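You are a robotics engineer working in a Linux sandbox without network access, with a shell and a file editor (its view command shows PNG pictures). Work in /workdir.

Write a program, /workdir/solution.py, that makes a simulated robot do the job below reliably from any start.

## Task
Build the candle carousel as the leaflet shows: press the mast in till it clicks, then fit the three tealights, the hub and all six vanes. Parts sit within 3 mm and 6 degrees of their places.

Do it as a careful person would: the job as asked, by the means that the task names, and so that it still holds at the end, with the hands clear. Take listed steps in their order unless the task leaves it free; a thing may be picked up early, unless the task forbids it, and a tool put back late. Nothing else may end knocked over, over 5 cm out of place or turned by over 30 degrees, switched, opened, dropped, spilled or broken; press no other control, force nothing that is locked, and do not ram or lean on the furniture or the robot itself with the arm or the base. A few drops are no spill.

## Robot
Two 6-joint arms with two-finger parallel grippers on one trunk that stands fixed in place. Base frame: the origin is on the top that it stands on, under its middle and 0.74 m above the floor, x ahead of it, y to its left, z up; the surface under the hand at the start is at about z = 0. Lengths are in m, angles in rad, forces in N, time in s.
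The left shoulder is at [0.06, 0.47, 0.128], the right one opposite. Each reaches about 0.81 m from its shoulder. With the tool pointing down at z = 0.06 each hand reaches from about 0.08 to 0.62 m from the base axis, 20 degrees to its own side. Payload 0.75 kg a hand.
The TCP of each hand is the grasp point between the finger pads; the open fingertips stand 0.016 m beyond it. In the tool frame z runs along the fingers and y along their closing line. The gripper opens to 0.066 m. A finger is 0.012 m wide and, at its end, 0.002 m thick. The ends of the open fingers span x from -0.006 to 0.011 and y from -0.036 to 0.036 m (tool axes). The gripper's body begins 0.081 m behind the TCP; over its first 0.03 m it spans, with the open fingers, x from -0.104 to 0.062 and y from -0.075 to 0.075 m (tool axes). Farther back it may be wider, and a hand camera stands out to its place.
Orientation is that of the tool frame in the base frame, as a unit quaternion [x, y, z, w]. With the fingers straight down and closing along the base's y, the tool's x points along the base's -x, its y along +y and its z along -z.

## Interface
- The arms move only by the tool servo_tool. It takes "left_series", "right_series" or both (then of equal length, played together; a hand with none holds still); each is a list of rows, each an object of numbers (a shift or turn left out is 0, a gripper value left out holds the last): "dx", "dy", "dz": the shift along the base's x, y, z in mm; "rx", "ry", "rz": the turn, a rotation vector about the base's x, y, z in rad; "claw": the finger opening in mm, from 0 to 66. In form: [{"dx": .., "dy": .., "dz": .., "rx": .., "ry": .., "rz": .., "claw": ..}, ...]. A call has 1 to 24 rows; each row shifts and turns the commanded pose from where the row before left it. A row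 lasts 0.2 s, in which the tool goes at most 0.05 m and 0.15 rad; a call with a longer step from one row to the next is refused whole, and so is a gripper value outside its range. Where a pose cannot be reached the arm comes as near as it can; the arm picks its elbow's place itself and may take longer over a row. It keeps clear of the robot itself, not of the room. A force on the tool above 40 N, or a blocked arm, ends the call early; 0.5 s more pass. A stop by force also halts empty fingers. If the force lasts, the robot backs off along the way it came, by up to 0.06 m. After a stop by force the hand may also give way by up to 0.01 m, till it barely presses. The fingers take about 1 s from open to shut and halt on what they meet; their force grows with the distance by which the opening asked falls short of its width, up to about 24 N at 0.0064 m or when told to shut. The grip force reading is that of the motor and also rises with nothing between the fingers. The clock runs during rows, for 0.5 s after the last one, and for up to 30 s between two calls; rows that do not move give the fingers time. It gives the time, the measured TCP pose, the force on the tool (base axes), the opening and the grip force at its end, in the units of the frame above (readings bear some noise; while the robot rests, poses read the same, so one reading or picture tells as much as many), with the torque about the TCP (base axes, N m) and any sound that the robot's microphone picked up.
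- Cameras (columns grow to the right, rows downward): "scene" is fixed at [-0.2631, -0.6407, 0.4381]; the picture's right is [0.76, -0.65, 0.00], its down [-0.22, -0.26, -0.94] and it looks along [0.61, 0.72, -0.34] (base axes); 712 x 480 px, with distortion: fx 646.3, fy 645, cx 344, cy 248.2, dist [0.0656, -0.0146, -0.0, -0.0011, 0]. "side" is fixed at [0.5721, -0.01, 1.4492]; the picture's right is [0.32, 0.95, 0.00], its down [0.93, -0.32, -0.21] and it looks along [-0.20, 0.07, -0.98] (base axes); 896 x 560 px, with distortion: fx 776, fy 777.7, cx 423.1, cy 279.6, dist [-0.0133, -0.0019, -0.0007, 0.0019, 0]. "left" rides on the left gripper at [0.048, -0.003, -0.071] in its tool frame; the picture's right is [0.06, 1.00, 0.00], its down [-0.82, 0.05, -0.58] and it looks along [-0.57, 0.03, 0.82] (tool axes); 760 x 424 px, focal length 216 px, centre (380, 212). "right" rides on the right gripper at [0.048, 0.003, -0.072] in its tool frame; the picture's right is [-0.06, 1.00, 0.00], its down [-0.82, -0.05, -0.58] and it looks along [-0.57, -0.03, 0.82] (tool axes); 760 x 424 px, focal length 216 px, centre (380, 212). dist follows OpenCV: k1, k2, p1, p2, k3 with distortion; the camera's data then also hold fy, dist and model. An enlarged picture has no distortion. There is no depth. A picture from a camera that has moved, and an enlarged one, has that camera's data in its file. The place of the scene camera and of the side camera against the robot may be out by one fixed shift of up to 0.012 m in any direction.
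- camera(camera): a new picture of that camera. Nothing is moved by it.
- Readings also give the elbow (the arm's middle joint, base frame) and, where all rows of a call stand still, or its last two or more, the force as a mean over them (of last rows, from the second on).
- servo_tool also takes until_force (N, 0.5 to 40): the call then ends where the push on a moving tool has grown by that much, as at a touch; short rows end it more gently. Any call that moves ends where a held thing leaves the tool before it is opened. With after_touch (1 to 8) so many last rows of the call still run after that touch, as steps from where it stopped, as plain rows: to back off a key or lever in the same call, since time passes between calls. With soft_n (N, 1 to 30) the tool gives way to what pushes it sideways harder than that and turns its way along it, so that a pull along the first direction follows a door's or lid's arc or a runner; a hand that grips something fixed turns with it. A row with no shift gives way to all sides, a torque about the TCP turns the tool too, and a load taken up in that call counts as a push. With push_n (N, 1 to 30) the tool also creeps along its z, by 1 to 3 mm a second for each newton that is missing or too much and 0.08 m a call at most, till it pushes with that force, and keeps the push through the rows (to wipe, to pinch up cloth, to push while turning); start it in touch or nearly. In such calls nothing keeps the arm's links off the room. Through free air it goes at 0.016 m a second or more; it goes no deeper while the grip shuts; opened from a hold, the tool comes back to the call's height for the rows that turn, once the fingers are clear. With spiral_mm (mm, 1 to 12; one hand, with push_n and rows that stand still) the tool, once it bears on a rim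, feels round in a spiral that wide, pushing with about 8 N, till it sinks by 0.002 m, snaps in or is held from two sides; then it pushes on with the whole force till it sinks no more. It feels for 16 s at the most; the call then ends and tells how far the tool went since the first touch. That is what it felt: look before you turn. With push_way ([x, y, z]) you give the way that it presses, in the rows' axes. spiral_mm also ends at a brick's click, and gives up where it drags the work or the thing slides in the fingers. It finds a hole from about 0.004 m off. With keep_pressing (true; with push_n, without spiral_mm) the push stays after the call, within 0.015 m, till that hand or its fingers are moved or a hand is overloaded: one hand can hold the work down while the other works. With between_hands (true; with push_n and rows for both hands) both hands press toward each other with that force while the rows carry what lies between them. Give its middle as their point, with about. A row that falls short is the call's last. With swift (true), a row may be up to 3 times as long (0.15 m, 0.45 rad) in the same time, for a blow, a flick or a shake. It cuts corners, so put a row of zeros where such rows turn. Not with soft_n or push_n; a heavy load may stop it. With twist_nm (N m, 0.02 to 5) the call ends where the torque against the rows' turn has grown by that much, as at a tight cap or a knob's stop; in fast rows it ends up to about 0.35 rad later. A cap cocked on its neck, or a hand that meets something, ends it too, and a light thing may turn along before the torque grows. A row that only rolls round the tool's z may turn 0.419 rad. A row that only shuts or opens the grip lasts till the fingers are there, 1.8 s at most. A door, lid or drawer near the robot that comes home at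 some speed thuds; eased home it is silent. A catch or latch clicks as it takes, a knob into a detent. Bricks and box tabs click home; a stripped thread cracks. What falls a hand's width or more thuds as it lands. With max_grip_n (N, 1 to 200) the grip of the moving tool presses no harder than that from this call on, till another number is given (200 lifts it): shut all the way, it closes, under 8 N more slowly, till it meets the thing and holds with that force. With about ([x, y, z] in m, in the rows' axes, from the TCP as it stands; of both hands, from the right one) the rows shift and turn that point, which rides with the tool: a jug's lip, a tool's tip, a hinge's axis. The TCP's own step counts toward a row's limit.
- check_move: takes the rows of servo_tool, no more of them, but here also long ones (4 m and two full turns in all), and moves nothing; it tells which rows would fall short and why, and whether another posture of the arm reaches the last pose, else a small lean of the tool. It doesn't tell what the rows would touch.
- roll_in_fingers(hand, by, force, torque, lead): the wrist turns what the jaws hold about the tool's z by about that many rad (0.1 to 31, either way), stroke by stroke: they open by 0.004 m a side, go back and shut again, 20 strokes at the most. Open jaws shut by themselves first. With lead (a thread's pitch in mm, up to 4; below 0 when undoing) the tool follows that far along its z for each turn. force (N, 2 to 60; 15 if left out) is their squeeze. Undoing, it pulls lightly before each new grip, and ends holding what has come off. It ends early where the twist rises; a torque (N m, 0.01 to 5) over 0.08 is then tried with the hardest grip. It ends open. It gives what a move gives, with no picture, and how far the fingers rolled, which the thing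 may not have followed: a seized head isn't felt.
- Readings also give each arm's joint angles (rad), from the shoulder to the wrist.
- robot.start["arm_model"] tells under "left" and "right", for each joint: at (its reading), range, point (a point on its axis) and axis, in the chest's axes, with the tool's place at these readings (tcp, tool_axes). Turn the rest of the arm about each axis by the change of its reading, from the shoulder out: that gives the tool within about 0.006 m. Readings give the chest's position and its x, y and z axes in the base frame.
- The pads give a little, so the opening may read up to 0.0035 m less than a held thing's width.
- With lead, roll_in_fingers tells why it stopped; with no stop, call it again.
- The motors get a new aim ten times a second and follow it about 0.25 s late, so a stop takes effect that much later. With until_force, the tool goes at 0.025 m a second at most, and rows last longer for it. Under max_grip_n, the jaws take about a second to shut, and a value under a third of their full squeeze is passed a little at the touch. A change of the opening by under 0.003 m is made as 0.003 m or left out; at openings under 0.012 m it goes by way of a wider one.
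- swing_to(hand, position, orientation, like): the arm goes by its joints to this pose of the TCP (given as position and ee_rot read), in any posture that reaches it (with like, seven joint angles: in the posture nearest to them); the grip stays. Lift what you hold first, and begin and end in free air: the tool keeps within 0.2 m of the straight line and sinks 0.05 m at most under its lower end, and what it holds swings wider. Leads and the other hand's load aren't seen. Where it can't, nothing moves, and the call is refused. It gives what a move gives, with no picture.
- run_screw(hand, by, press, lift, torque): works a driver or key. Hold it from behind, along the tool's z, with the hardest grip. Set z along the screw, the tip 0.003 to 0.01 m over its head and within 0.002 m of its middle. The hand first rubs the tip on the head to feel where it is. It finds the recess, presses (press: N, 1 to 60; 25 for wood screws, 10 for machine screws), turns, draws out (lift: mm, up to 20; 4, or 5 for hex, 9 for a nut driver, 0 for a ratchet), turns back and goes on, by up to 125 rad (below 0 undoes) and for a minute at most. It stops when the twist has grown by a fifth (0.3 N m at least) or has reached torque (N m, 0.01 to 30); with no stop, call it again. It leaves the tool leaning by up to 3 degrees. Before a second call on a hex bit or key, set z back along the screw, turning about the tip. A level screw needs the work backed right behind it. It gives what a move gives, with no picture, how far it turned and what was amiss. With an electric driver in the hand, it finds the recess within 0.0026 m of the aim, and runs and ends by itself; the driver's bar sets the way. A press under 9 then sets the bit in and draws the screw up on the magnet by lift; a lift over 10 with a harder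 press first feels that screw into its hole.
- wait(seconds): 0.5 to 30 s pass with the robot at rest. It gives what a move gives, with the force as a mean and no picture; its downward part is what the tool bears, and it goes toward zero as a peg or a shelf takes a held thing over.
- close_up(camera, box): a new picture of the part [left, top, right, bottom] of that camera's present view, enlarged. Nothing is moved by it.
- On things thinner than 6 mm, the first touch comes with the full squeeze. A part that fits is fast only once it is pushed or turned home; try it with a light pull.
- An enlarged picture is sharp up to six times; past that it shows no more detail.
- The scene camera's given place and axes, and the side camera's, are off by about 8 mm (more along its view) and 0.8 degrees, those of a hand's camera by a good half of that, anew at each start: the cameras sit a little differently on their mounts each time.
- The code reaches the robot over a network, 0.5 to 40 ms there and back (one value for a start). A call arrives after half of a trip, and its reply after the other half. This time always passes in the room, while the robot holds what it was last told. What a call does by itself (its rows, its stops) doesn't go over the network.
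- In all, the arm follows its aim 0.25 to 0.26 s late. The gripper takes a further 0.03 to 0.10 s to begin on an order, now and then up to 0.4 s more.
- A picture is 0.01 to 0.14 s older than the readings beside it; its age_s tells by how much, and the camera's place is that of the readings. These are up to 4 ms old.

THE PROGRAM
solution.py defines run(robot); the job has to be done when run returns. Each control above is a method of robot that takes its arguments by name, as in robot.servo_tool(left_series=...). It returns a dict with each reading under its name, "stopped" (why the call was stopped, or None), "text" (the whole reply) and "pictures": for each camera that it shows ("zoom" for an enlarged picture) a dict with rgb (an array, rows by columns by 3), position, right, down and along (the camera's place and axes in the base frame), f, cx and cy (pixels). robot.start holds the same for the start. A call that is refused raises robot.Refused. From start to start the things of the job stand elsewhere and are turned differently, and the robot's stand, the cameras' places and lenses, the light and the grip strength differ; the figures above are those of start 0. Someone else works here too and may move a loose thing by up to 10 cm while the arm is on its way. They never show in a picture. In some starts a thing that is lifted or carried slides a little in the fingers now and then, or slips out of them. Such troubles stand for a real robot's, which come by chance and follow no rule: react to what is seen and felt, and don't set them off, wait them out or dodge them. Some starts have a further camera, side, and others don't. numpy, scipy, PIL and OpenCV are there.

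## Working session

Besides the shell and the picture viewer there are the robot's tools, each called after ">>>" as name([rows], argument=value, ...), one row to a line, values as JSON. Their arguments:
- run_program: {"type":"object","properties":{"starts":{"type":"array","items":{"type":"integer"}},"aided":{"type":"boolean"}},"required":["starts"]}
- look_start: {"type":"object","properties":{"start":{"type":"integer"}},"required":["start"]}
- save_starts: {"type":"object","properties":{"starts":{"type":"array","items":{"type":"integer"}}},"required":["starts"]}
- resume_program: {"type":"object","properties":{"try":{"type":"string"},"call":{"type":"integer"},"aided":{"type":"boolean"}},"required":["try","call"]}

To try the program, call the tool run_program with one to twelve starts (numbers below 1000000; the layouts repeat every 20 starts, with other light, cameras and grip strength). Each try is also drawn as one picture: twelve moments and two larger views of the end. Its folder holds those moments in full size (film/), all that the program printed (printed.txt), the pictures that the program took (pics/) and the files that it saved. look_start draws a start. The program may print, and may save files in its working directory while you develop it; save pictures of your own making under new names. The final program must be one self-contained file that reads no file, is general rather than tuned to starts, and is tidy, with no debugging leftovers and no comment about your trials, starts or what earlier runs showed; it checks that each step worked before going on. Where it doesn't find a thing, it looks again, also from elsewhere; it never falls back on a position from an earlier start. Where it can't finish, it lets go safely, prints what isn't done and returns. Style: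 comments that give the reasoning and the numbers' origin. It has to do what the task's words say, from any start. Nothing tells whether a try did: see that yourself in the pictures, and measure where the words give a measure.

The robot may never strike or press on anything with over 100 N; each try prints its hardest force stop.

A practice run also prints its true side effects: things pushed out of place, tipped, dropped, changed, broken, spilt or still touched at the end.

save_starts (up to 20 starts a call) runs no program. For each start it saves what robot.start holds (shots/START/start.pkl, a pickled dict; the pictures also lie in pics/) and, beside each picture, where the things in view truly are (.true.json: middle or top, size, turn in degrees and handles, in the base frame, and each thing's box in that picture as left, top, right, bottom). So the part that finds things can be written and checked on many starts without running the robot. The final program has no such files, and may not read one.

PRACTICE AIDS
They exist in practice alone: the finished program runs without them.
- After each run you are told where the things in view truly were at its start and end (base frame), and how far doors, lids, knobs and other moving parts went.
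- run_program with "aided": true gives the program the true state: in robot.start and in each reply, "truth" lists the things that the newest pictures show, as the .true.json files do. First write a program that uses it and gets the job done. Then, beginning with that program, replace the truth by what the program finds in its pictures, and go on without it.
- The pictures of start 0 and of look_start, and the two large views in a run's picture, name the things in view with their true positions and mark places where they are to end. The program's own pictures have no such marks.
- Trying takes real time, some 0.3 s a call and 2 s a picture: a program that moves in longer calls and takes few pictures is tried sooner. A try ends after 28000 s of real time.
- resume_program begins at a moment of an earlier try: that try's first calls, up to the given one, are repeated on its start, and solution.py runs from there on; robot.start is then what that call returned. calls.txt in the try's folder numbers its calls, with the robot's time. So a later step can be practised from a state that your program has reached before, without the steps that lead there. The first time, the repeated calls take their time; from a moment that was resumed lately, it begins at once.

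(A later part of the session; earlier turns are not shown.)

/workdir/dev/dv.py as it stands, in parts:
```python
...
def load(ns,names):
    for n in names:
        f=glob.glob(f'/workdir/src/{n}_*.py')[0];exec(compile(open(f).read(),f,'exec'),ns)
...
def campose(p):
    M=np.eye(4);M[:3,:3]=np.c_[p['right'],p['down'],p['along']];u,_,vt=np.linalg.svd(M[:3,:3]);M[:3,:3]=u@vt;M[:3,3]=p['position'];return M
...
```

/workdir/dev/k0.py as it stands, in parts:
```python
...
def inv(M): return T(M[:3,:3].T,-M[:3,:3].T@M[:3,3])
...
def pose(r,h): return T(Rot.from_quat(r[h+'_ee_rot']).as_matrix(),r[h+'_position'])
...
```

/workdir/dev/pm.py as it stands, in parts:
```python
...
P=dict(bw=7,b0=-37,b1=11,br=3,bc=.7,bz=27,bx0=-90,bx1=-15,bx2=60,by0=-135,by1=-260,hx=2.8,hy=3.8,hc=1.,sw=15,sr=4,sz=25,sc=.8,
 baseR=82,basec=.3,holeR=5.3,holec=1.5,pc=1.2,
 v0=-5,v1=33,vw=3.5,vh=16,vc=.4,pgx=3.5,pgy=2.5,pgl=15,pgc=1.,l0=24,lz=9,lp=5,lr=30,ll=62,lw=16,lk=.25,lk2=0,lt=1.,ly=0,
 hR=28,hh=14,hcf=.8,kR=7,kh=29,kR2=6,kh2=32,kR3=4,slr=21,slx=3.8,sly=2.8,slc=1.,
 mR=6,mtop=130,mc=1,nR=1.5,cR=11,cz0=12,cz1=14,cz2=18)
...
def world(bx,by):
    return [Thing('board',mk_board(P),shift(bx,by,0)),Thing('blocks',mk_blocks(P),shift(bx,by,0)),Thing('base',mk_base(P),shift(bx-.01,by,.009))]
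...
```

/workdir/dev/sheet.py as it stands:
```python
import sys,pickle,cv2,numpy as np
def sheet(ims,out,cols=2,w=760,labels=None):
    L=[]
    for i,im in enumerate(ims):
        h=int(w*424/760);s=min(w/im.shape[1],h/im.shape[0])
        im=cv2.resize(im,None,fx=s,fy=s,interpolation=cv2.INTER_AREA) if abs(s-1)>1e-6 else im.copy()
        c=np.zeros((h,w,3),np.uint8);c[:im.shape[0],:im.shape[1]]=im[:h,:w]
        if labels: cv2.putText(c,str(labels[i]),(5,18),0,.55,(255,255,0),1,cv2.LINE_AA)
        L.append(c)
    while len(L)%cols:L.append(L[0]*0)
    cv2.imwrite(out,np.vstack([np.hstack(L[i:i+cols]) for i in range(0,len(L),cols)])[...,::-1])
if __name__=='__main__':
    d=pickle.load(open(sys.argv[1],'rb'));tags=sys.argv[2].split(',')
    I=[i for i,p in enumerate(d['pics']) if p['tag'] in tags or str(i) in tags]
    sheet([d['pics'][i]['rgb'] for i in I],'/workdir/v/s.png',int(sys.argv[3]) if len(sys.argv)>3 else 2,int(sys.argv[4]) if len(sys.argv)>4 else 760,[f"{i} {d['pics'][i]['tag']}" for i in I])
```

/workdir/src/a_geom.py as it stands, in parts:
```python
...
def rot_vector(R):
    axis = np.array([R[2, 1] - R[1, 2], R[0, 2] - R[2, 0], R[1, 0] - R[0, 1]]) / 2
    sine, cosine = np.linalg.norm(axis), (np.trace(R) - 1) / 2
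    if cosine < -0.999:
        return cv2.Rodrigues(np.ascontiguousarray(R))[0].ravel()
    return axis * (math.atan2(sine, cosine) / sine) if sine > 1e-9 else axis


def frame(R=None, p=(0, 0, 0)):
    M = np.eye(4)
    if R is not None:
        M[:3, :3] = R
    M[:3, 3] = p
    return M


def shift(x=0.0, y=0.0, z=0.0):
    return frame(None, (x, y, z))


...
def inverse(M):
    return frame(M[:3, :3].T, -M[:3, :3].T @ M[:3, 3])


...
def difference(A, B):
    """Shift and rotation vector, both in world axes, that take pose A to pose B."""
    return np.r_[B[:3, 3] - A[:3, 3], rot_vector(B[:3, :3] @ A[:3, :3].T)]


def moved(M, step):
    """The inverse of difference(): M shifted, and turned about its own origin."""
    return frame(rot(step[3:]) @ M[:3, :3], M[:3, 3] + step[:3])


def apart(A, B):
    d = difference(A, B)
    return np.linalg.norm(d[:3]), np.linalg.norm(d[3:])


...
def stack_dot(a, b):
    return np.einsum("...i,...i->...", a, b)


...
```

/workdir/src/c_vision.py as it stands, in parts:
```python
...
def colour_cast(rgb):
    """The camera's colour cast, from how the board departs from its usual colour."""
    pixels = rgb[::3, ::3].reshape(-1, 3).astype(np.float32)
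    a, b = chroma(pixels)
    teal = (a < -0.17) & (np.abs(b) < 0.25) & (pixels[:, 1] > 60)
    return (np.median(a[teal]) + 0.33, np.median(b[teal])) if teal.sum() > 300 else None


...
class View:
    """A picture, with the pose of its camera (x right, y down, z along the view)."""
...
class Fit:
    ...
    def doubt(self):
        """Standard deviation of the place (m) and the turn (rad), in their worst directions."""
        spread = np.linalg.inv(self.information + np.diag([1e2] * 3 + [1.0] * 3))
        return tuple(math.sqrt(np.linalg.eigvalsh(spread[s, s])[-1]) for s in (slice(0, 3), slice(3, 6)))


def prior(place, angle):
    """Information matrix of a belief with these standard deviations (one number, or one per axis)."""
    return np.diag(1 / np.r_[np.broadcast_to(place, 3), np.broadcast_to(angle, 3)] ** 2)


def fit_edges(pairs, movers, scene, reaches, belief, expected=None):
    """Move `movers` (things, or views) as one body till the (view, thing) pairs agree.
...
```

```bash
cd /workdir; cat dev/pm.py; cat dev/t8.py
```

```text
from dv import *
G=globals();load(G,'a')
TEAL,PINK,WOOD,BRASS,RED,WHITE,BLACK,GREY=range(1,9)
load(G,'c')
from scipy.spatial import cKDTree
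def rounded(x0,x1,y0,y1,r):
    a=np.linspace(0,math.pi/2,4);arc=r*np.c_[np.cos(a),np.sin(a)]
    return np.vstack([turned(arc,k*math.pi/2)+c for k,c in enumerate([(x1-r,y1-r),(x0+r,y1-r),(x0+r,y0+r),(x1-r,y0+r)])])
def face_edges(outline,z,col):
    o=at_height(outline,z)*MM;return [(o[i-1],o[i],Z,unit(-Z+1e-2*np.cross(unit(o[i]-o[i-1]),Z)),False,col,None) for i in range(len(o))]
def capped(o,z0,z1,c): return np.vstack([prism(o,z0,z1-c),at_height(grown(o,-c),z1)])
P=dict(bw=7,b0=-37,b1=11,br=3,bc=.7,bz=27,bx0=-90,bx1=-15,bx2=60,by0=-135,by1=-260,hx=2.8,hy=3.8,hc=1.,sw=15,sr=4,sz=25,sc=.8,
 baseR=82,basec=.3,holeR=5.3,holec=1.5,pc=1.2,
 v0=-5,v1=33,vw=3.5,vh=16,vc=.4,pgx=3.5,pgy=2.5,pgl=15,pgc=1.,l0=24,lz=9,lp=5,lr=30,ll=62,lw=16,lk=.25,lk2=0,lt=1.,ly=0,
 hR=28,hh=14,hcf=.8,kR=7,kh=29,kR2=6,kh2=32,kR3=4,slr=21,slx=3.8,sly=2.8,slc=1.,
 mR=6,mtop=130,mc=1,nR=1.5,cR=11,cz0=12,cz1=14,cz2=18)
HALF=np.array([(20.3,0),(17.5,4),(13,9),(8.5,13.7),(3.5,18.3),(-1.5,21.5),(-7,22.8),(-12.5,22),(-17,18.7),(-19.6,14),(-19.4,9),(-17,4.3),(-14.3,0)])
for i in range(len(HALF)):P[f'pk{i}']=0.;P[f'te{i}']=0.
P.update(tez=16,teg=-1.5)
def heart(p,key,g=0):
    o=np.vstack([HALF,HALF[-2:0:-1]*[1,-1]]);n=grown(o,1)-o;d=np.array([p[f'{key}{i}'] for i in range(len(HALF))]);d=np.r_[d,d[-2:0:-1]]
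    return o+n*(d+g)[:,None]
def mk_board(p):
    S=[Solid(box(-160,160,-400,400,0,9),TEAL,False)];E=face_edges(rectangle(-160,160,-400,400),9,TEAL)
    return Shape(S,5,E)
def mk_blocks(p):
    S=[];E=[]
    for x in(p['bx0'],p['bx1'],p['bx2']):
        for y in(p['by0'],p['by1']):
            S.append(Solid(capped(rounded(-p['bw'],p['bw'],p['b0'],p['b1'],p['br'])+[x,y],9,p['bz'],p['bc']),WOOD))
            E+=hole_edges(rectangle(-p['hx'],p['hx'],-p['hy'],p['hy'])+[x,y],p['bz'],p['hc'],WOOD)
    w=p['sw'];S.append(Solid(capped(rounded(-w,w,-w,w,p['sr'])+[70,150],9,p['sz'],p['sc']),WOOD))
    return Shape(S,1.5,E)
def mk_base(p):
    E=hole_edges(ring(p['holeR'],20),20,p['holec'],WHITE)
    for k in range(3):E+=hole_edges(turned(heart(p,'pk')+[50,0],math.pi+k*2*math.pi/3),20,p['pc'],WHITE)
    return Shape([Solid(lathe([(p['baseR'],0),(p['baseR'],20)],48),WHITE)],2,E)
def mk_vane(p):
    t=np.arange(28)*2*math.pi/28
    o=np.c_[p['ll']/2*(1-np.cos(t)),p['lw']*np.sin(t)*(1-p['lk']*np.cos(t)+p['lk2']*np.cos(2*t))]
    M=shift(p['l0'],p['ly'],p['lz'])@turn(Y,-p['lp']*DEG)@turn(X,p['lr']*DEG)
    r=rectangle(-p['pgx'],p['pgx'],-p['pgy'],p['pgy'])
    return Shape([Solid(box(p['v0'],p['v1'],-p['vw'],p['vw'],0,p['vh']),WOOD),Solid(np.vstack([prism(r,-p['pgl']+p['pgc'],1),at_height(grown(r,-p['pgc']),-p['pgl'])]),WOOD),Solid(apply(M,prism(o,-p['lt'],p['lt'])),PINK)],1.)
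def mk_hub(p):
    E=[]
    for k in range(6):E+=hole_edges(turned(rectangle(p['slr']-p['slx'],p['slr']+p['slx'],-p['sly'],p['sly']),k*math.pi/3),p['hh'],p['slc'],WOOD)
    return Shape([Solid(lathe([(p['hR'],0),(p['hR'],p['hh']-p['hcf']),(p['hR']-p['hcf'],p['hh'])],48),WOOD),Solid(lathe([(p['kR'],5),(p['kR'],p['kh']),(p['kR2'],p['kh2']),(p['kR3'],34)],24),WOOD)],1.,E)
def mk_mast(p):
    return Shape([Solid(lathe([(p['mR'],14),(p['mR'],p['mtop']-p['mc']),(p['mR']-p['mc'],p['mtop'])],24),BRASS),Solid(lathe([(p['cR'],p['cz0']),(p['cR'],p['cz1']),(p['mR'],p['cz2'])],24),BRASS),Solid(lathe([(p['nR'],129),(p['nR'],147),(.3,150)],12),GREY)],1.5)
def bundle(p,keys,things,mk,groups,pairs,free_things,scene,reach,damp=.3):
    """groups: list of lists of views that move together"""
    ms=[m for m in(match_edges(v,t,[s for s in scene if s is not t],reach*MM) for v,t in pairs) if m]
    gi={id(v):i for i,g in enumerate(groups) for v in g};n=len(keys)+6*len(groups)+6*len(free_things)
    D={}
    for t in things:
        if t.name in D:continue
        D[t.name]={}
        for j,k in enumerate(keys):
            if k not in mk[t.name][1]:continue
            s=mk[t.name][0]({**p,k:p[k]+(.002 if k.startswith('lk') else .03)});tr=cKDTree(np.c_[s.points,s.normal1*3e-3+s.normal2*3e-3])
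            o=t.shape;dd,i=tr.query(np.c_[o.points,o.normal1*3e-3+o.normal2*3e-3]);d=s.points[i]-o.points;d-=s.along[i]*stack_dot(d,s.along[i])[:,None]
            d[np.linalg.norm(d,axis=1)>1.5e-4]=0
            D[t.name][j]=(cKDTree(o.points),d/(.002 if k.startswith('lk') else .03))
    rows=[];res=[];wt=[];sp=[]
    for m in ms:
        v,t=m['view'],m['thing'];r,Jt=edge_rows(m,t.pose[:3,3]);A=np.zeros((len(r),n))
        for j,(tr,d) in D.get(t.name,{}).items(): A[:,j]=stack_dot(Jt[:,:3],d[tr.query(m['local'])[1]]@t.pose[:3,:3].T)
        if id(v) in gi:o=len(keys)+6*gi[id(v)];A[:,o:o+6]=-edge_rows(m,v.pose[:3,3])[1]
        if t in free_things:o=len(keys)+6*len(groups)+6*free_things.index(t);A[:,o:o+6]=Jt
        rows.append(A);res.append(r);wt.append(m['weight']/(.35**2+(.05*MM*v.f/m['depth'])**2));sp.append(m['span'])
    A=np.vstack(rows);r=np.concatenate(res);w0=np.concatenate(wt);sp=np.concatenate(sp);x=np.zeros(n)
    lam=np.r_[[damp*(1000 if k.startswith('lk') else 10) for k in keys],([1e5]*3+[1e3]*3)*(len(groups)+len(free_things))]
    for nar in(1,.7,.5,.5):
        w=w0*np.clip(1-((r-A@x)/np.maximum(sp*nar,1.2))**2,0,1)**2
        H=A.T@(A*w[:,None])+np.diag(lam);x=np.linalg.solve(H,A.T@(w*r))
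    for j,k in enumerate(keys):p[k]+=x[j]
    o=len(keys)
    for g in groups:
        M=moved(g[0].pose,x[o:o+6]);o+=6
        for v in g:v.pose=M
    for t in free_things:t.pose=moved(t.pose,x[o:o+6]);o+=6
    cache={}
    for t in things:
        if t.name not in cache:cache[t.name]=mk[t.name][0](p)
        t.shape=cache[t.name]
    return np.sqrt(np.diag(np.linalg.inv(H)))[:len(keys)]*2.5
KB='bw b0 b1 br bc bz bx0 bx1 bx2 by0 by1 hx hy hc sw sr sz sc'.split()
KBASE='baseR holeR holec pc'.split()+[f'pk{i}' for i in range(len(HALF))]
KV='v0 v1 vw vh pgx pgy pgl pgc l0 lz lp lr ll lw lk lk2 lt ly'.split()
KH='hR hh hcf kR kh kR2 kh2 kR3 slr slx sly slc'.split()
KM='mR mtop mc nR cR cz0 cz1 cz2'.split()
MK={'blocks':(mk_blocks,KB),'base':(mk_base,KBASE),'vane':(mk_vane,KV),'hub':(mk_hub,KH),'mast':(mk_mast,KM)}
def world(bx,by):
    return [Thing('board',mk_board(P),shift(bx,by,0)),Thing('blocks',mk_blocks(P),shift(bx,by,0)),Thing('base',mk_base(P),shift(bx-.01,by,.009))]
def showp(keys,s): print(' '.join(f'{k}={P[k]:.2f}({e:.2f})' for k,e in zip(keys,s)))
from pm import *
import k1
from scipy.optimize import least_squares
out=pickle.load(open('v/loc.pkl','rb'))
MOUNT={'right':frame(rot(np.array([-26.85,-28.55,90.3])*DEG),[.048,.003,-.0715]),'left':frame(rot(np.array([-28.13,-26.4,83.65])*DEG),[.048,-.003,-.0715])}
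def grav(h,q):
    M,pt,ax=k1.fk(h,q,True)
    ms=[(0.8,(pt[1]+pt[2]*2)/3,1),(0.7,(pt[2]+pt[3])/2,2),(0.9,apply(M,[-.01,0,-.11]),5)]
    return np.array([sum(ax[j]@np.cross(c-pt[j],[0,0,-9.81*m]) for m,c,last in ms if last>=j) for j in range(6)])
for key,L in out.items():
    if len(L)<5:continue
    h=key[1];D=[];prev=None
    for f,M0,M,I,sh in L:
        q=k1.ik(h,M0@inverse(MOUNT[h]))
        if q is None:continue
        s=np.zeros(6) if prev is None else np.sign(q-prev)*(np.abs(q-prev)>.01);prev=q
        if sh>.45 and q[4]>0:
            C=np.linalg.inv(I+np.eye(6))+np.diag([.2e-3]*3+[.03*DEG]*3)**2
            D.append((q,M,np.linalg.cholesky(np.linalg.inv(C)).T,grav(h,q),s,f[-13:]))
    def res(x,use,raw=False):
        x=x*use;R=[]
        for q,M,W,g,s,f in D:
            qq=q+x[:6]+x[6:12]*g+x[12:18]*s+x[18:24]*np.tanh(g/.05)+x[36:42]*np.sin(q)+x[42:48]*np.cos(q)+x[48:54]*q
            F=frame(rot(x[33:36]),x[30:33]+k1.SH[h])@shift(*-k1.SH[h])@k1.fk(h,qq)@MOUNT[h]@frame(rot(x[27:30]),x[24:27])
            e=difference(F,M);R.append(e if raw else W@e)
        return np.array(R) if raw else np.r_[np.concatenate(R),x/.05]
    print('==',key,len(D))
    x0=np.zeros(54);al=np.ones(54)
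    for it in range(3):
        r0=res(x0,al);Jm=np.array([(res(x0+1e-6*e,al)-r0)/1e-6 for e in np.eye(54)]).T
        I=list(range(6))+list(range(24,30));x0[I]-=np.linalg.lstsq(Jm[:,I],r0,rcond=None)[0]
    r0=res(x0,al)-Jm@x0;n=len(D)
    for name,idx in [('off',[0,4]),('off+grav',[0,1,4]),('+dir',[0,1,2,4]),('+gsign',[0,1,3,4]),('dir+gsign',[0,1,2,3,4]),('+base',[0,1,4,5]),('base+gsign',[0,1,3,4,5]),('base+dir',[0,1,2,4,5]),('+sin',[0,1,4,6,7]),('+gain',[0,1,4,8]),('all',range(9))]:
        use=np.zeros((9,6),bool);use[list(idx)]=1;use=use.ravel();w=np.ones(len(r0))
        for it in range(20):
            x=np.zeros(54);x[use]=-np.linalg.lstsq(Jm[:,use]*w[:,None],r0*w,rcond=None)[0];r=r0+Jm@x
            c=(r[:6*n].reshape(n,6)**2).mean(1);w[:6*n]=np.repeat(1/np.sqrt(1+c/4),6)
        e=res(x,al,True);print(name,'chi',np.median(c).round(2),'med err',(np.median(np.linalg.norm(e[:,:3],axis=1))*1e3).round(2),(np.median(np.linalg.norm(e[:,3:],axis=1))/DEG).round(2))
        if name in('base+gsign','all'):print(x.reshape(9,6)[list(idx)]*1e3)
```

```bash
cd /workdir; python3 dev/sheet.py runs/006_start3/data.pkl g 3 600; python3 -c "
import pickle
d=pickle.load(open('runs/006_start3/data.pkl','rb'))
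print([(i,p['tag'],p['cam']) for i,p in enumerate(d['pics'])])"; cp v/s.png v/a.png;  python3 dev/sheet.py runs/006_start3/data.pkl gz 3 600
```

```text
[(0, 'cal', 'right'), (1, 'cal', 'right'), (2, 'cal', 'right'), (3, 'cal', 'right'), (4, 'cal', 'right'), (5, 'cal', 'right'), (6, 'cal', 'right'), (7, 'cal', 'right'), (8, 'cal', 'left'), (9, 'cal', 'left'), (10, 'cal', 'left'), (11, 'cal', 'left'), (12, 'cal', 'left'), (13, 'cal', 'left'), (14, 'cal', 'left'), (15, 'cal', 'left'), (16, 'g', 'left'), (17, 'gz', 'left'), (18, 'own', 'right'), (19, 'g', 'left'), (20, 'gz', 'left'), (21, 'own', 'right'), (22, 'g', 'left'), (23, 'gz', 'left'), (24, 'own', 'right'), (25, 'g', 'left'), (26, 'gz', 'left'), (27, 'own', 'right'), (28, 'g', 'left'), (29, 'gz', 'left'), (30, 'own', 'right'), (31, 'g', 'left'), (32, 'gz', 'left'), (33, 'own', 'right'), (34, 'g', 'left'), (35, 'gz', 'left'), (36, 'own', 'right'), (37, 'g', 'left'), (38, 'gz', 'left'), (39, 'own', 'right'), (40, 'g', 'left'), (41, 'gz', 'left'), (42, 'own', 'right'), (43, 'g', 'left'), (44, 'gz', 'left'), (45, 'own', 'right'), (46, 'g', 'left'), (47, 'gz', 'left'), (48, 'own', 'right')]
```

View /workdir/v/a.png

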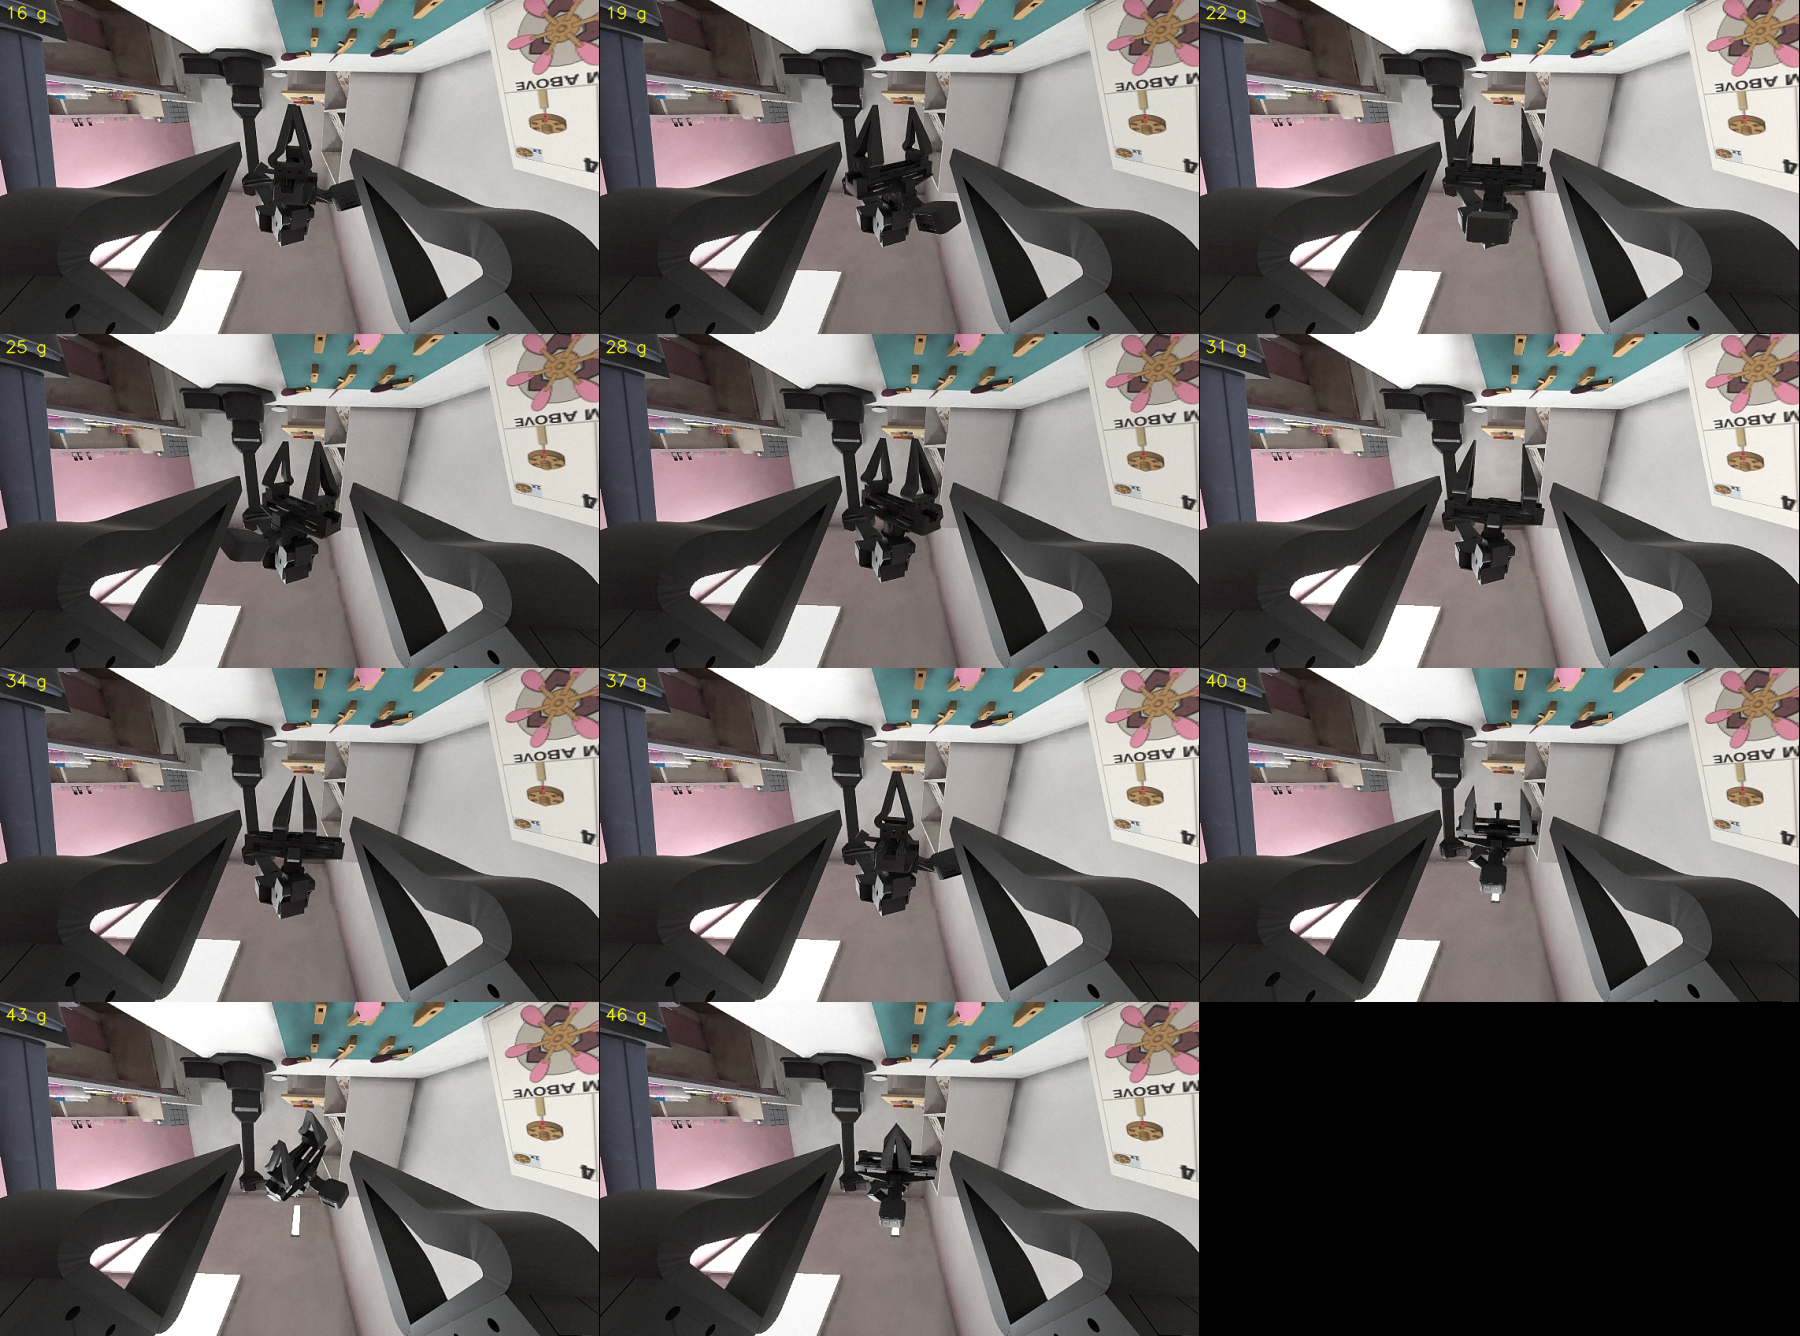

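View /workdir/v/s.png

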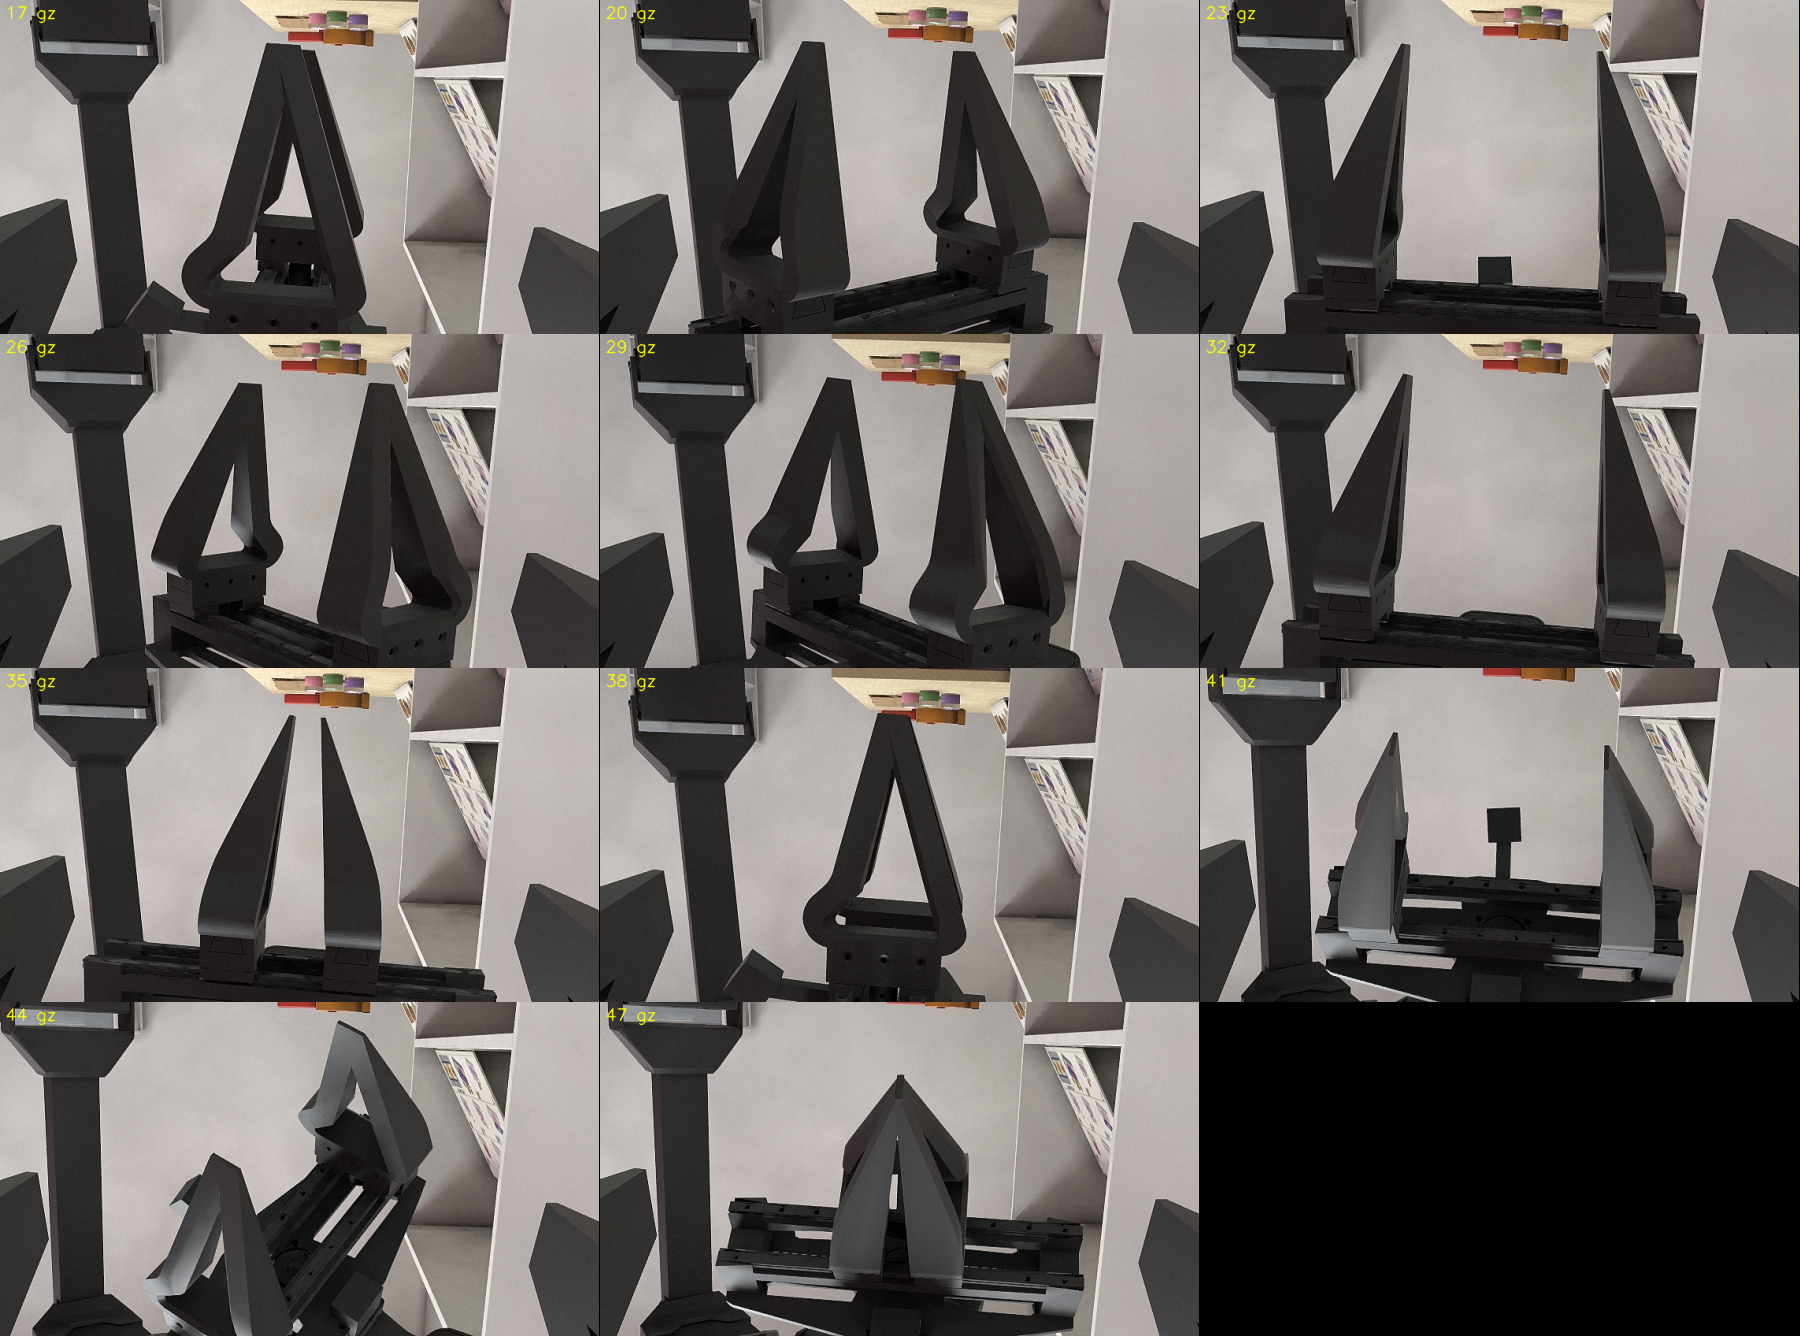

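```bash
cd /workdir; cat dev/t7.py | head -40; cat shots/3/pics/000_side.true.json 2>/dev/null | python3 -c "
import json,sys
j=json.load(sys.stdin)
for t in (j if isinstance(j,list) else j.get('things',j)): print(t)
"; ls runs/006_start3 | head; python3 -c "
import pickle;p=pickle.load(open('v/P3.pkl','rb'));print({k:round(float(v),2) for k,v in p.items()})"
```

```text
from pm import *
import k1
P.update(pickle.load(open('v/P2.pkl','rb')));P.update(bw=6.95,b0=-37,b1=11,br=3,bc=.8,bz=26,bx0=-90,bx1=-15,bx2=60,by0=-135,by1=-260,hx=2.8,hy=3.8,hc=1.2,sw=16,sr=3,sz=27,sc=.8,baseR=82.1)
pickle.dump(P,open('v/P3.pkl','wb'))
for i in (0,1,4,14):
    d=pickle.load(open(f'shots/{i}/start.pkl','rb'))
    for h in('left','right'):
        M=inverse(k1.pose(d,h))@campose(d['pictures'][h]);print(i,h,M[:3,3]*1e3,rot_vector(M[:3,:3])/DEG, 'fk',difference(k1.fk(h,np.array(d['arm_model'][h]['at'])[k1.J]*[k1.SG[h],1,1,k1.SG[h],1,k1.SG[h]]),k1.Kin(d,h).M)*1e3)
out={}
for run,bx,by in(('005_start14',.323,-.07),('005_start3',.373,.03)):
  sc=world(bx,by)
  for h in('right','left'):
    L=[]
    for f in sorted(glob.glob(f'runs/{run}/pics/*{h}.png')):
        p=loadpic(f);v=View(p,campose(p),colour_cast(p['rgb']));M0=v.pose.copy()
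        fit_edges([(v,t) for t in sc[::2]],[v],sc,(30,30,20,10),prior(.01,.05))
        r=fit_edges([(v,t) for t in sc],[v],sc,(8,5,3,2,2,1),prior(.02,.1),M0)
        L.append((f,M0,v.pose,r.information,r.share))
    out[run,h]=L;print(run,h,np.round([l[4] for l in L],2))
pickle.dump(out,open('v/loc.pkl','wb'))
{'name': 'red heart tealight', 'centre': [0.15, 0.007, 0.012], 'size': [0.043, 0.036, 0.024], 'yaw': 154.0, 'tilt': 0, 'foot_top_z': [0.0, 0.024], 'box': [384, 365, 406, 388]}
{'name': 'red heart tealight', 'centre': [0.232, 0.376, 0.021], 'size': [0.043, 0.036, 0.024], 'yaw': 94.0, 'tilt': 0, 'foot_top_z': [0.009, 0.033], 'box': [203, 263, 227, 285]}
{'name': 'red heart tealight', 'centre': [0.231, 0.086, 0.021], 'size': [0.043, 0.036, 0.024], 'yaw': 177.0, 'tilt': 0, 'foot_top_z': [0.009, 0.033], 'box': [354, 308, 377, 332]}
{'name': 'fan hub', 'centre': [0.391, 0.353, 0.026], 'size': [0.056, 0.056, 0.034], 'yaw': 135.0, 'tilt': 0, 'foot_top_z': [0.009, 0.043], 'box': [244, 191, 273, 215]}
{'name': 'petal vane', 'centre': [0.186, 0.153, 0.01], 'size': [0.091, 0.03, 0.035], 'yaw': 77.0, 'tilt': 80, 'foot_top_z': [-0.013, 0.033], 'box': [298, 320, 347, 350]}
{'name': 'petal vane', 'centre': [0.347, -0.116, 0.019], 'size': [0.091, 0.03, 0.035], 'yaw': 81.0, 'tilt': 80, 'foot_top_z': [-0.004, 0.042], 'box': [464, 280, 511, 308]}
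{'name': 'petal vane', 'centre': [0.504, -0.011, 0.019], 'size': [0.091, 0.03, 0.035], 'yaw': -104.0, 'tilt': 80, 'foot_top_z': [-0.004, 0.042], 'box': [433, 184, 481, 207]}
{'name': 'petal vane', 'centre': [0.235, -0.368, 0.014], 'size': [0.091, 0.03, 0.035], 'yaw': -161.0, 'tilt': 85, 'foot_top_z': [-0.003, 0.03], 'box': [609, 405, 616, 414]}
{'name': 'petal vane', 'centre': [0.344, -0.326, 0.019], 'size': [0.091, 0.03, 0.035], 'yaw': -108.0, 'tilt': 80, 'foot_top_z': [-0.004, 0.042], 'box': [585, 310, 622, 337]}
{'name': 'petal vane', 'centre': [0.467, -0.297, 0.018], 'size': [0.091, 0.03, 0.035], 'yaw': -151.0, 'tilt': 75, 'foot_top_z': [-0.004, 0.04], 'box': [583, 235, 613, 281]}
{'name': 'brass mast', 'centre': [0.443, 0.18, 0.088], 'size': [0.022, 0.022, 0.15], 'yaw': -90.0, 'tilt': 0, 'foot_top_z': [0.013, 0.163], 'box': [344, 170, 358, 204]}
{'name': 'carousel base', 'centre': [0.363, 0.03, 0.019], 'size': [0.164, 0.164, 0.02], 'yaw': -90.0, 'tilt': 0, 'foot_top_z': [0.009, 0.029], 'box': [371, 217, 459, 305]}
{'name': 'teal work board', 'centre': [0.373, 0.03, 0.014], 'size': [0.8, 0.32, 0.027], 'yaw': -90.0, 'tilt': 0, 'foot_top_z': [0.0, 0.027], 'box': [187, 126, 643, 400]}
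{'name': 'candle carousel leaflet', 'centre': [0.642, 0.046, 0.133], 'size': [0.42, 0.193, 0.265], 'yaw': -89.0, 'tilt': 0, 'foot_top_z': [0.0, 0.265], 'box': [333, 1, 587, 203]}
calls.txt
data.pkl
film
film.png
pics
printed.txt
solution.py
{'bw': 6.95, 'b0': -37.0, 'b1': 11.0, 'br': 3.0, 'bc': 0.8, 'bz': 26.0, 'bx0': -90.0, 'bx1': -15.0, 'bx2': 60.0, 'by0': -135.0, 'by1': -260.0, 'hx': 2.8, 'hy': 3.8, 'hc': 1.2, 'sw': 16.0, 'sr': 3.0, 'sz': 27.0, 'sc': 0.8, 'baseR': 82.1, 'basec': 0.3, 'holeR': 5.19, 'holec': 1.21, 'pc': 1.13, 'v0': -4.39, 'v1': 35.47, 'vw': 4.44, 'vh': 12.43, 'vc': 0.4, 'pgx': 3.99, 'pgy': 2.1, 'pgl': 15.81, 'pgc': 1.36, 'l0': 20.73, 'lz': 10.0, 'lp': -0.08, 'lr': 31.42, 'll': 65.97, 'lw': 16.43, 'lk': 0.3, 'lk2': -0.0, 'lt': 0.83, 'ly': 0.07, 'hR': 28.12, 'hh': 14.68, 'hcf': 0.97, 'kR': 7.54, 'kh': 30.5, 'kR2': 4.9, 'kh2': 33.67, 'kR3': 3.7, 'slr': 20.61, 'slx': 3.71, 'sly': 2.75, 'slc': 1.28, 'mR': 6.28, 'mtop': 129.87, 'mc': 2.15, 'nR': 2.48, 'cR': 10.93, 'cz0': 14.23, 'cz1': 16.76, 'cz2': 21.62, 'pk0': -0.03, 'te0': 0.0, 'pk1': -0.05, 'te1': 0.0, 'pk2': 0.08, 'te2': 0.0, 'pk3': 0.29, 'te3': 0.0, 'pk4': 0.31, 'te4': 0.0, 'pk5': 0.11, 'te5': 0.0, 'pk6': 0.29, 'te6': 0.0, 'pk7': 0.4, 'te7': 0.0, 'pk8': 0.56, 'te8': 0.0, 'pk9': -0.01, 'te9': 0.0, 'pk10': -0.53, 'te10': 0.0, 'pk11': -1.43, 'te11': 0.0, 'pk12': -0.66, 'te12': 0.0, 'tez': 16.0, 'teg': -1.5}
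```

```bash
cd /workdir; cat > src/d_kinematics.py <<'EOF'
# --------------------------------------------------------------------------
# The arms' geometry (reduced from robot.start["arm_model"]) and its errors
# --------------------------------------------------------------------------

SIDE = {"left": -1, "right": 1}
UPPER_ARM = np.array([0.06, 0, 0.3])
FOREARM, WRIST_TO_TCP = 0.3, 0.1997
# Waist, shoulder, elbow, forearm roll, wrist pitch, wrist roll.
LOWEST = np.array([-3.054, -1.815, 0.035, -3.054, -1.832, -3.054])
HIGHEST = np.array([3.054, 1.221, 3.106, 3.054, 2.199, 3.054])
DOWN = np.diag([-1.0, 1.0, -1.0])


def about(axis, angles):
    """Stacked rotations about the y (1) or z (2) axis."""
    R = np.zeros(np.shape(angles) + (3, 3))
    i, j = (axis + 1) % 3, (axis + 2) % 3
    R[..., axis, axis] = 1
    R[..., i, i] = R[..., j, j] = np.cos(angles)
    R[..., j, i] = np.sin(angles)
    R[..., i, j] = -R[..., j, i]
    return R


def links(base, q):
    """Poses of the upper arm, forearm, wrist link and tool, for one set of angles or a stack of them."""
    q = np.asarray(q, float)
    poses = np.zeros(q.shape[:-1] + (4, 4, 4))
    poses[..., 3, 3] = 1
    upper = about(2, q[..., 0]) @ about(1, q[..., 1])
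    fore = upper @ about(1, q[..., 2]) @ about(2, q[..., 3])
    wrist = fore @ about(1, q[..., 4])
    for k, R in enumerate((upper, fore, wrist, wrist @ about(2, q[..., 5]))):
        poses[..., k, :3, :3] = R
    poses[..., 1, :3, 3] = upper @ UPPER_ARM
    poses[..., 2, :3, 3] = poses[..., 1, :3, 3] + FOREARM * fore[..., 2]
    poses[..., 3, :3, 3] = poses[..., 2, :3, 3] + WRIST_TO_TCP * wrist[..., 2]
    return base @ poses


def solve(base, poses, flip=1):
    """Joint angles (elbow up) for tool poses; NaN out of reach. `flip` is the sign of the wrist pitch."""
    poses = inverse(base) @ poses
    wrist = poses[..., :3, 3] - WRIST_TO_TCP * poses[..., :3, 2]
    upper, crank = np.linalg.norm(UPPER_ARM), math.atan2(UPPER_ARM[0], UPPER_ARM[2])
    cosine = (stack_dot(wrist, wrist) - upper ** 2 - FOREARM ** 2) / (2 * upper * FOREARM)
    bend = np.arccos(np.where(np.abs(cosine) < 1, cosine, np.nan))
    waist = np.arctan2(wrist[..., 1], wrist[..., 0])
    lean = (np.arctan2(np.hypot(wrist[..., 0], wrist[..., 1]), wrist[..., 2])
            - np.arctan2(FOREARM * np.sin(bend), upper + FOREARM * cosine))
    W = np.swapaxes(about(2, waist) @ about(1, lean + bend), -1, -2) @ poses[..., :3, :3]
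    return np.stack([waist, lean - crank, bend + crank, np.arctan2(flip * W[..., 1, 2], flip * W[..., 0, 2]),
                     flip * np.arccos(np.clip(W[..., 2, 2], -1, 1)),
                     np.arctan2(flip * W[..., 2, 1], -flip * W[..., 2, 0])], axis=-1)


class Calibration:
    """Where an arm truly is when its motors read given angles.

    The readings are off by degrees, but steadily so: a displaced shoulder, an
    offset in each joint and a displaced camera explain them to about half a
    millimetre. These 18 numbers are fitted to camera poses measured against
    the board, and to the fingers as their own camera sees them.
    """

    SPREAD = np.r_[0.01, 0.02, 0.02, 0.05, 0.05, 0.05, [0.008] * 3, [0.01] * 3, [0.003] * 3, [0.02] * 3]

    def __init__(self, side, mount):
        self.nominal_base = shift(0.06, -0.47 * SIDE[side], 0.128)
        self.nominal_mount = mount
        self.sightings = []     # (angles as read, camera pose, information)
        self.finger_sighting = None
        self.spread = np.diag(self.SPREAD ** 2)
        self.adopt(np.zeros(18))

    def adopt(self, errors):
        self.errors, self.offsets = errors, errors[:6]
        self.base, self.mount = moved(self.nominal_base, errors[6:12]), moved(self.nominal_mount, errors[12:])

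    def tool(self, read_angles):
        return links(self.base, read_angles + self.offsets)[..., 3, :, :]

    def misfits(self, errors):
        self.adopt(errors)
        cameras = self.tool(np.array([s[0] for s in self.sightings]).reshape(-1, 6)) @ self.mount
        rows = [difference(s[1], camera) for s, camera in zip(self.sightings, cameras)]
        if self.finger_sighting:
            rows.append(difference(self.finger_sighting[0], self.mount))
        return np.array(rows)

    def refit(self):
        """Least squares in which a sighting counts the less, the worse it agrees with the others."""
        floor = np.diag([0.35 * MM] * 3 + [0.06 * DEG] * 3) ** 2
        spreads = [np.linalg.inv(s[2] + np.eye(6)) + floor for s in self.sightings]
        if self.finger_sighting:
            spreads.append(np.linalg.inv(self.finger_sighting[1] + np.eye(6)) + floor / 4)
        information, errors = np.linalg.inv(spreads), self.errors
        for _ in range(2):
            misfit = self.misfits(errors)
            slope = np.stack([(self.misfits(errors + 1e-5 * e) - misfit) / 1e-5 for e in np.eye(18)], axis=-1)
            weights, weighted = np.ones(len(misfit)), information @ slope
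            for _ in range(15):
                normal = np.einsum("n,nij,nik->jk", weights, slope, weighted) + np.diag(self.SPREAD ** -2)
                pull = np.einsum("n,nij,ni->j", weights, weighted, misfit) + errors / self.SPREAD ** 2
                step = -np.linalg.solve(normal, pull)
                left = misfit + slope @ step
                self.disagreement = np.einsum("ni,nij,nj->n", left, information, left) / 6
                weights = 1 / (1 + self.disagreement / 3)
            errors = errors + step
        self.spread = np.linalg.inv(normal)
        self.adopt(errors)
EOF
cat > dev/t9.py <<'EOF'
from pm import *
import k1
load(G,'d')
P.update(pickle.load(open('v/P3.pkl','rb')))
MOUNT={'right':frame(rot(np.array([-26.85,-28.55,90.3])*DEG),[.048,.003,-.0715]),'left':frame(rot(np.array([-28.13,-26.4,83.65])*DEG),[.048,-.003,-.0715])}
d=pickle.load(open('runs/006_start3/data.pkl','rb'));sc=world(.373,.03)
C={h:Calibration(h,MOUNT[h]) for h in SIDE}
def rq(p,h): return solve(C[h].nominal_base,k1.pose(p['read'],h))
cast={}
for i,p in enumerate(d['pics']):
    h=p['cam']
    if p['tag'] not in('cal','own'):continue
    M=inverse(k1.pose(p['read'],h))@campose(p)
    c=C[h];q=rq(p,h);cast[h]=colour_cast(p['rgb']) or cast[h]
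    v=View(p,c.tool(q)@c.mount,cast[h]);M0=v.pose.copy()
    if len(c.sightings)<4:fit_edges([(v,t) for t in sc[::2]],[v],sc,(30,30,20,10),prior(.01,.05))
    r=fit_edges([(v,t) for t in sc],[v],sc,(8,5,3,2,2,1),prior(.02,.1),M0)
    print(i,h,'mount',M[:3,3]*1e3,rot_vector(M[:3,:3])/DEG,'share %.2f'%r.share,r.count,'innov',np.array(apart(M0,v.pose))/[MM,DEG],np.array(r.doubt())/[MM,DEG])
    if r.share>.45:c.sightings.append((q,v.pose,r.information));c.refit()
for h,c in C.items():print(h,c.errors*1e3,'\n',np.sqrt(np.diag(c.spread))*1e3,'\n',c.disagreement)
pickle.dump({h:(c.errors,c.sightings) for h,c in C.items()},open('v/cal6.pkl','wb'))
EOF
python3 dev/t9.py
```

```text
Traceback (most recent call last):
  File "/workdir/dev/t9.py", line 7, in <module>
    C={h:Calibration(h,MOUNT[h]) for h in SIDE}
                                          ^^^^
NameError: name 'SIDE' is not defined
```

```bash
cd /workdir; sed -i "s/^load(G,'d')/load(globals(),'d')/" dev/t9.py; python3 dev/t9.py
```

```text
0 right mount [ 47.631   2.933 -71.199] [-26.884 -28.581  90.244] share 0.67 971 innov [5.773 3.717] [0.382 0.07 ]
1 right mount [ 47.005   3.05  -71.152] [-26.896 -28.501  90.165] share 0.80 1083 innov [0.767 0.431] [0.369 0.069]
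2 right mount [ 47.426   3.089 -71.192] [-26.893 -28.477  90.183] share 0.84 820 innov [0.564 0.164] [0.391 0.073]
3 right mount [ 47.908   3.544 -71.149] [-26.887 -28.76   90.209] share 0.81 984 innov [0.642 0.197] [0.326 0.062]
4 right mount [ 47.921   2.794 -71.682] [-26.821 -28.493  90.252] share 0.79 594 innov [1.157 0.132] [0.648 0.125]
5 right mount [ 47.814   2.906 -71.529] [-26.827 -28.527  90.24 ] share 0.85 382 innov [0.788 0.376] [0.41  0.109]
6 right mount [ 47.924   3.016 -71.037] [-26.914 -28.5    90.122] share 0.79 785 innov [1.293 0.229] [0.304 0.066]
7 right mount [ 47.936   2.927 -71.352] [-26.95  -28.515  90.176] share 0.71 1088 innov [1.846 0.413] [0.495 0.078]
8 left mount [ 47.348  -3.72  -71.839] [-28.11  -26.487  83.683] share 0.68 1053 innov [9.083 3.279] [0.355 0.062]
9 left mount [ 46.675  -3.139 -71.509] [-28.16  -26.441  83.599] share 0.81 1086 innov [9.89  0.391] [0.472 0.075]
10 left mount [ 46.625  -3.173 -71.369] [-28.098 -26.459  83.582] share 0.77 1013 innov [1.004 0.214] [0.421 0.073]
11 left mount [ 47.285  -4.155 -71.873] [-28.175 -26.488  83.626] share 0.80 981 innov [1.064 0.235] [0.299 0.053]
12 left mount [ 48.479  -2.999 -71.96 ] [-28.055 -26.377  83.607] share 0.68 240 innov [2.069 0.35 ] [1.169 0.201]
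13 left mount [ 48.616  -2.817 -72.228] [-28.072 -26.499  83.581] share 0.91 122 innov [0.789 0.129] [2.257 0.395]
14 left mount [ 47.948  -3.64  -71.531] [-28.15  -26.546  83.635] share 0.68 509 innov [1.488 0.274] [0.412 0.071]
15 left mount [ 48.248  -3.456 -71.283] [-28.048 -26.487  83.617] share 0.85 1083 innov [0.973 0.153] [0.402 0.062]
18 right mount [ 47.609   3.396 -71.291] [-26.896 -28.554  90.252] share 0.57 1115 innov [1.082 0.133] [0.346 0.068]
21 right mount [ 47.278   3.22  -71.208] [-26.875 -28.615  90.2  ] share 0.73 1074 innov [1.002 0.198] [0.297 0.057]
24 right mount [ 47.216   2.953 -71.279] [-26.916 -28.564  90.183] share 0.65 1036 innov [0.594 0.118] [0.316 0.064]
27 right mount [ 47.197   2.535 -71.458] [-26.828 -28.534  90.247] share 0.72 822 innov [0.642 0.074] [0.244 0.055]
30 right mount [ 48.114   2.937 -71.25 ] [-27.011 -28.534  90.232] share 0.76 987 innov [0.288 0.107] [0.299 0.058]
33 right mount [ 47.698   2.664 -71.772] [-26.803 -28.437  90.203] share 0.73 776 innov [0.582 0.154] [0.361 0.069]
36 right mount [ 47.598   2.664 -71.768] [-26.807 -28.416  90.198] share 0.53 776 innov [0.554 0.132] [0.442 0.093]
39 right mount [ 48.051   3.346 -71.45 ] [-26.892 -28.597  90.194] share 0.46 1119 innov [0.086 0.079] [0.463 0.1  ]
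42 right mount [ 47.186   3.128 -70.91 ] [-26.851 -28.596  90.23 ] share 0.83 648 innov [0.687 0.219] [0.346 0.074]
45 right mount [ 47.475   3.171 -71.079] [-26.881 -28.646  90.165] share 0.73 1012 innov [1.324 0.219] [0.324 0.073]
48 right mount [ 47.175   2.785 -70.987] [-26.867 -28.597  90.21 ] share 0.84 645 innov [0.527 0.115] [0.363 0.08 ]
left [ 1.036 -4.011  9.238 -3.741 12.524 53.385  4.353  0.214 -0.437 -0.661 -2.692  1.036  7.269  1.955 -1.77   7.532 -0.445  3.4  ] 
 [ 7.107  2.633  2.79   1.115  2.003 17.618  0.677  0.537  0.925  1.611  1.611  7.107  0.252  0.998  0.648  0.782  0.74  17.578] 
 [0.559 0.746 0.757 0.214 1.838 0.175 0.682 0.79 ]
right [  5.147   3.257  -6.146 -30.204 -26.606 -27.944  -6.99    1.119  -2.428   2.011  -1.628   5.147   1.186  -0.269  -0.355   3.543  -4.115  -3.74 ] 
 [ 7.088  2.628  1.863  1.026  1.075 17.782  0.594  0.375  0.617  1.782  1.454  7.088  0.141  0.88   0.378  0.397  0.396 17.764] 
 [0.324 0.659 0.407 0.291 0.382 2.041 0.756 2.908 1.406 1.134 0.413 0.346 0.106 0.403 0.546 0.244 0.448 1.242 0.303]
```

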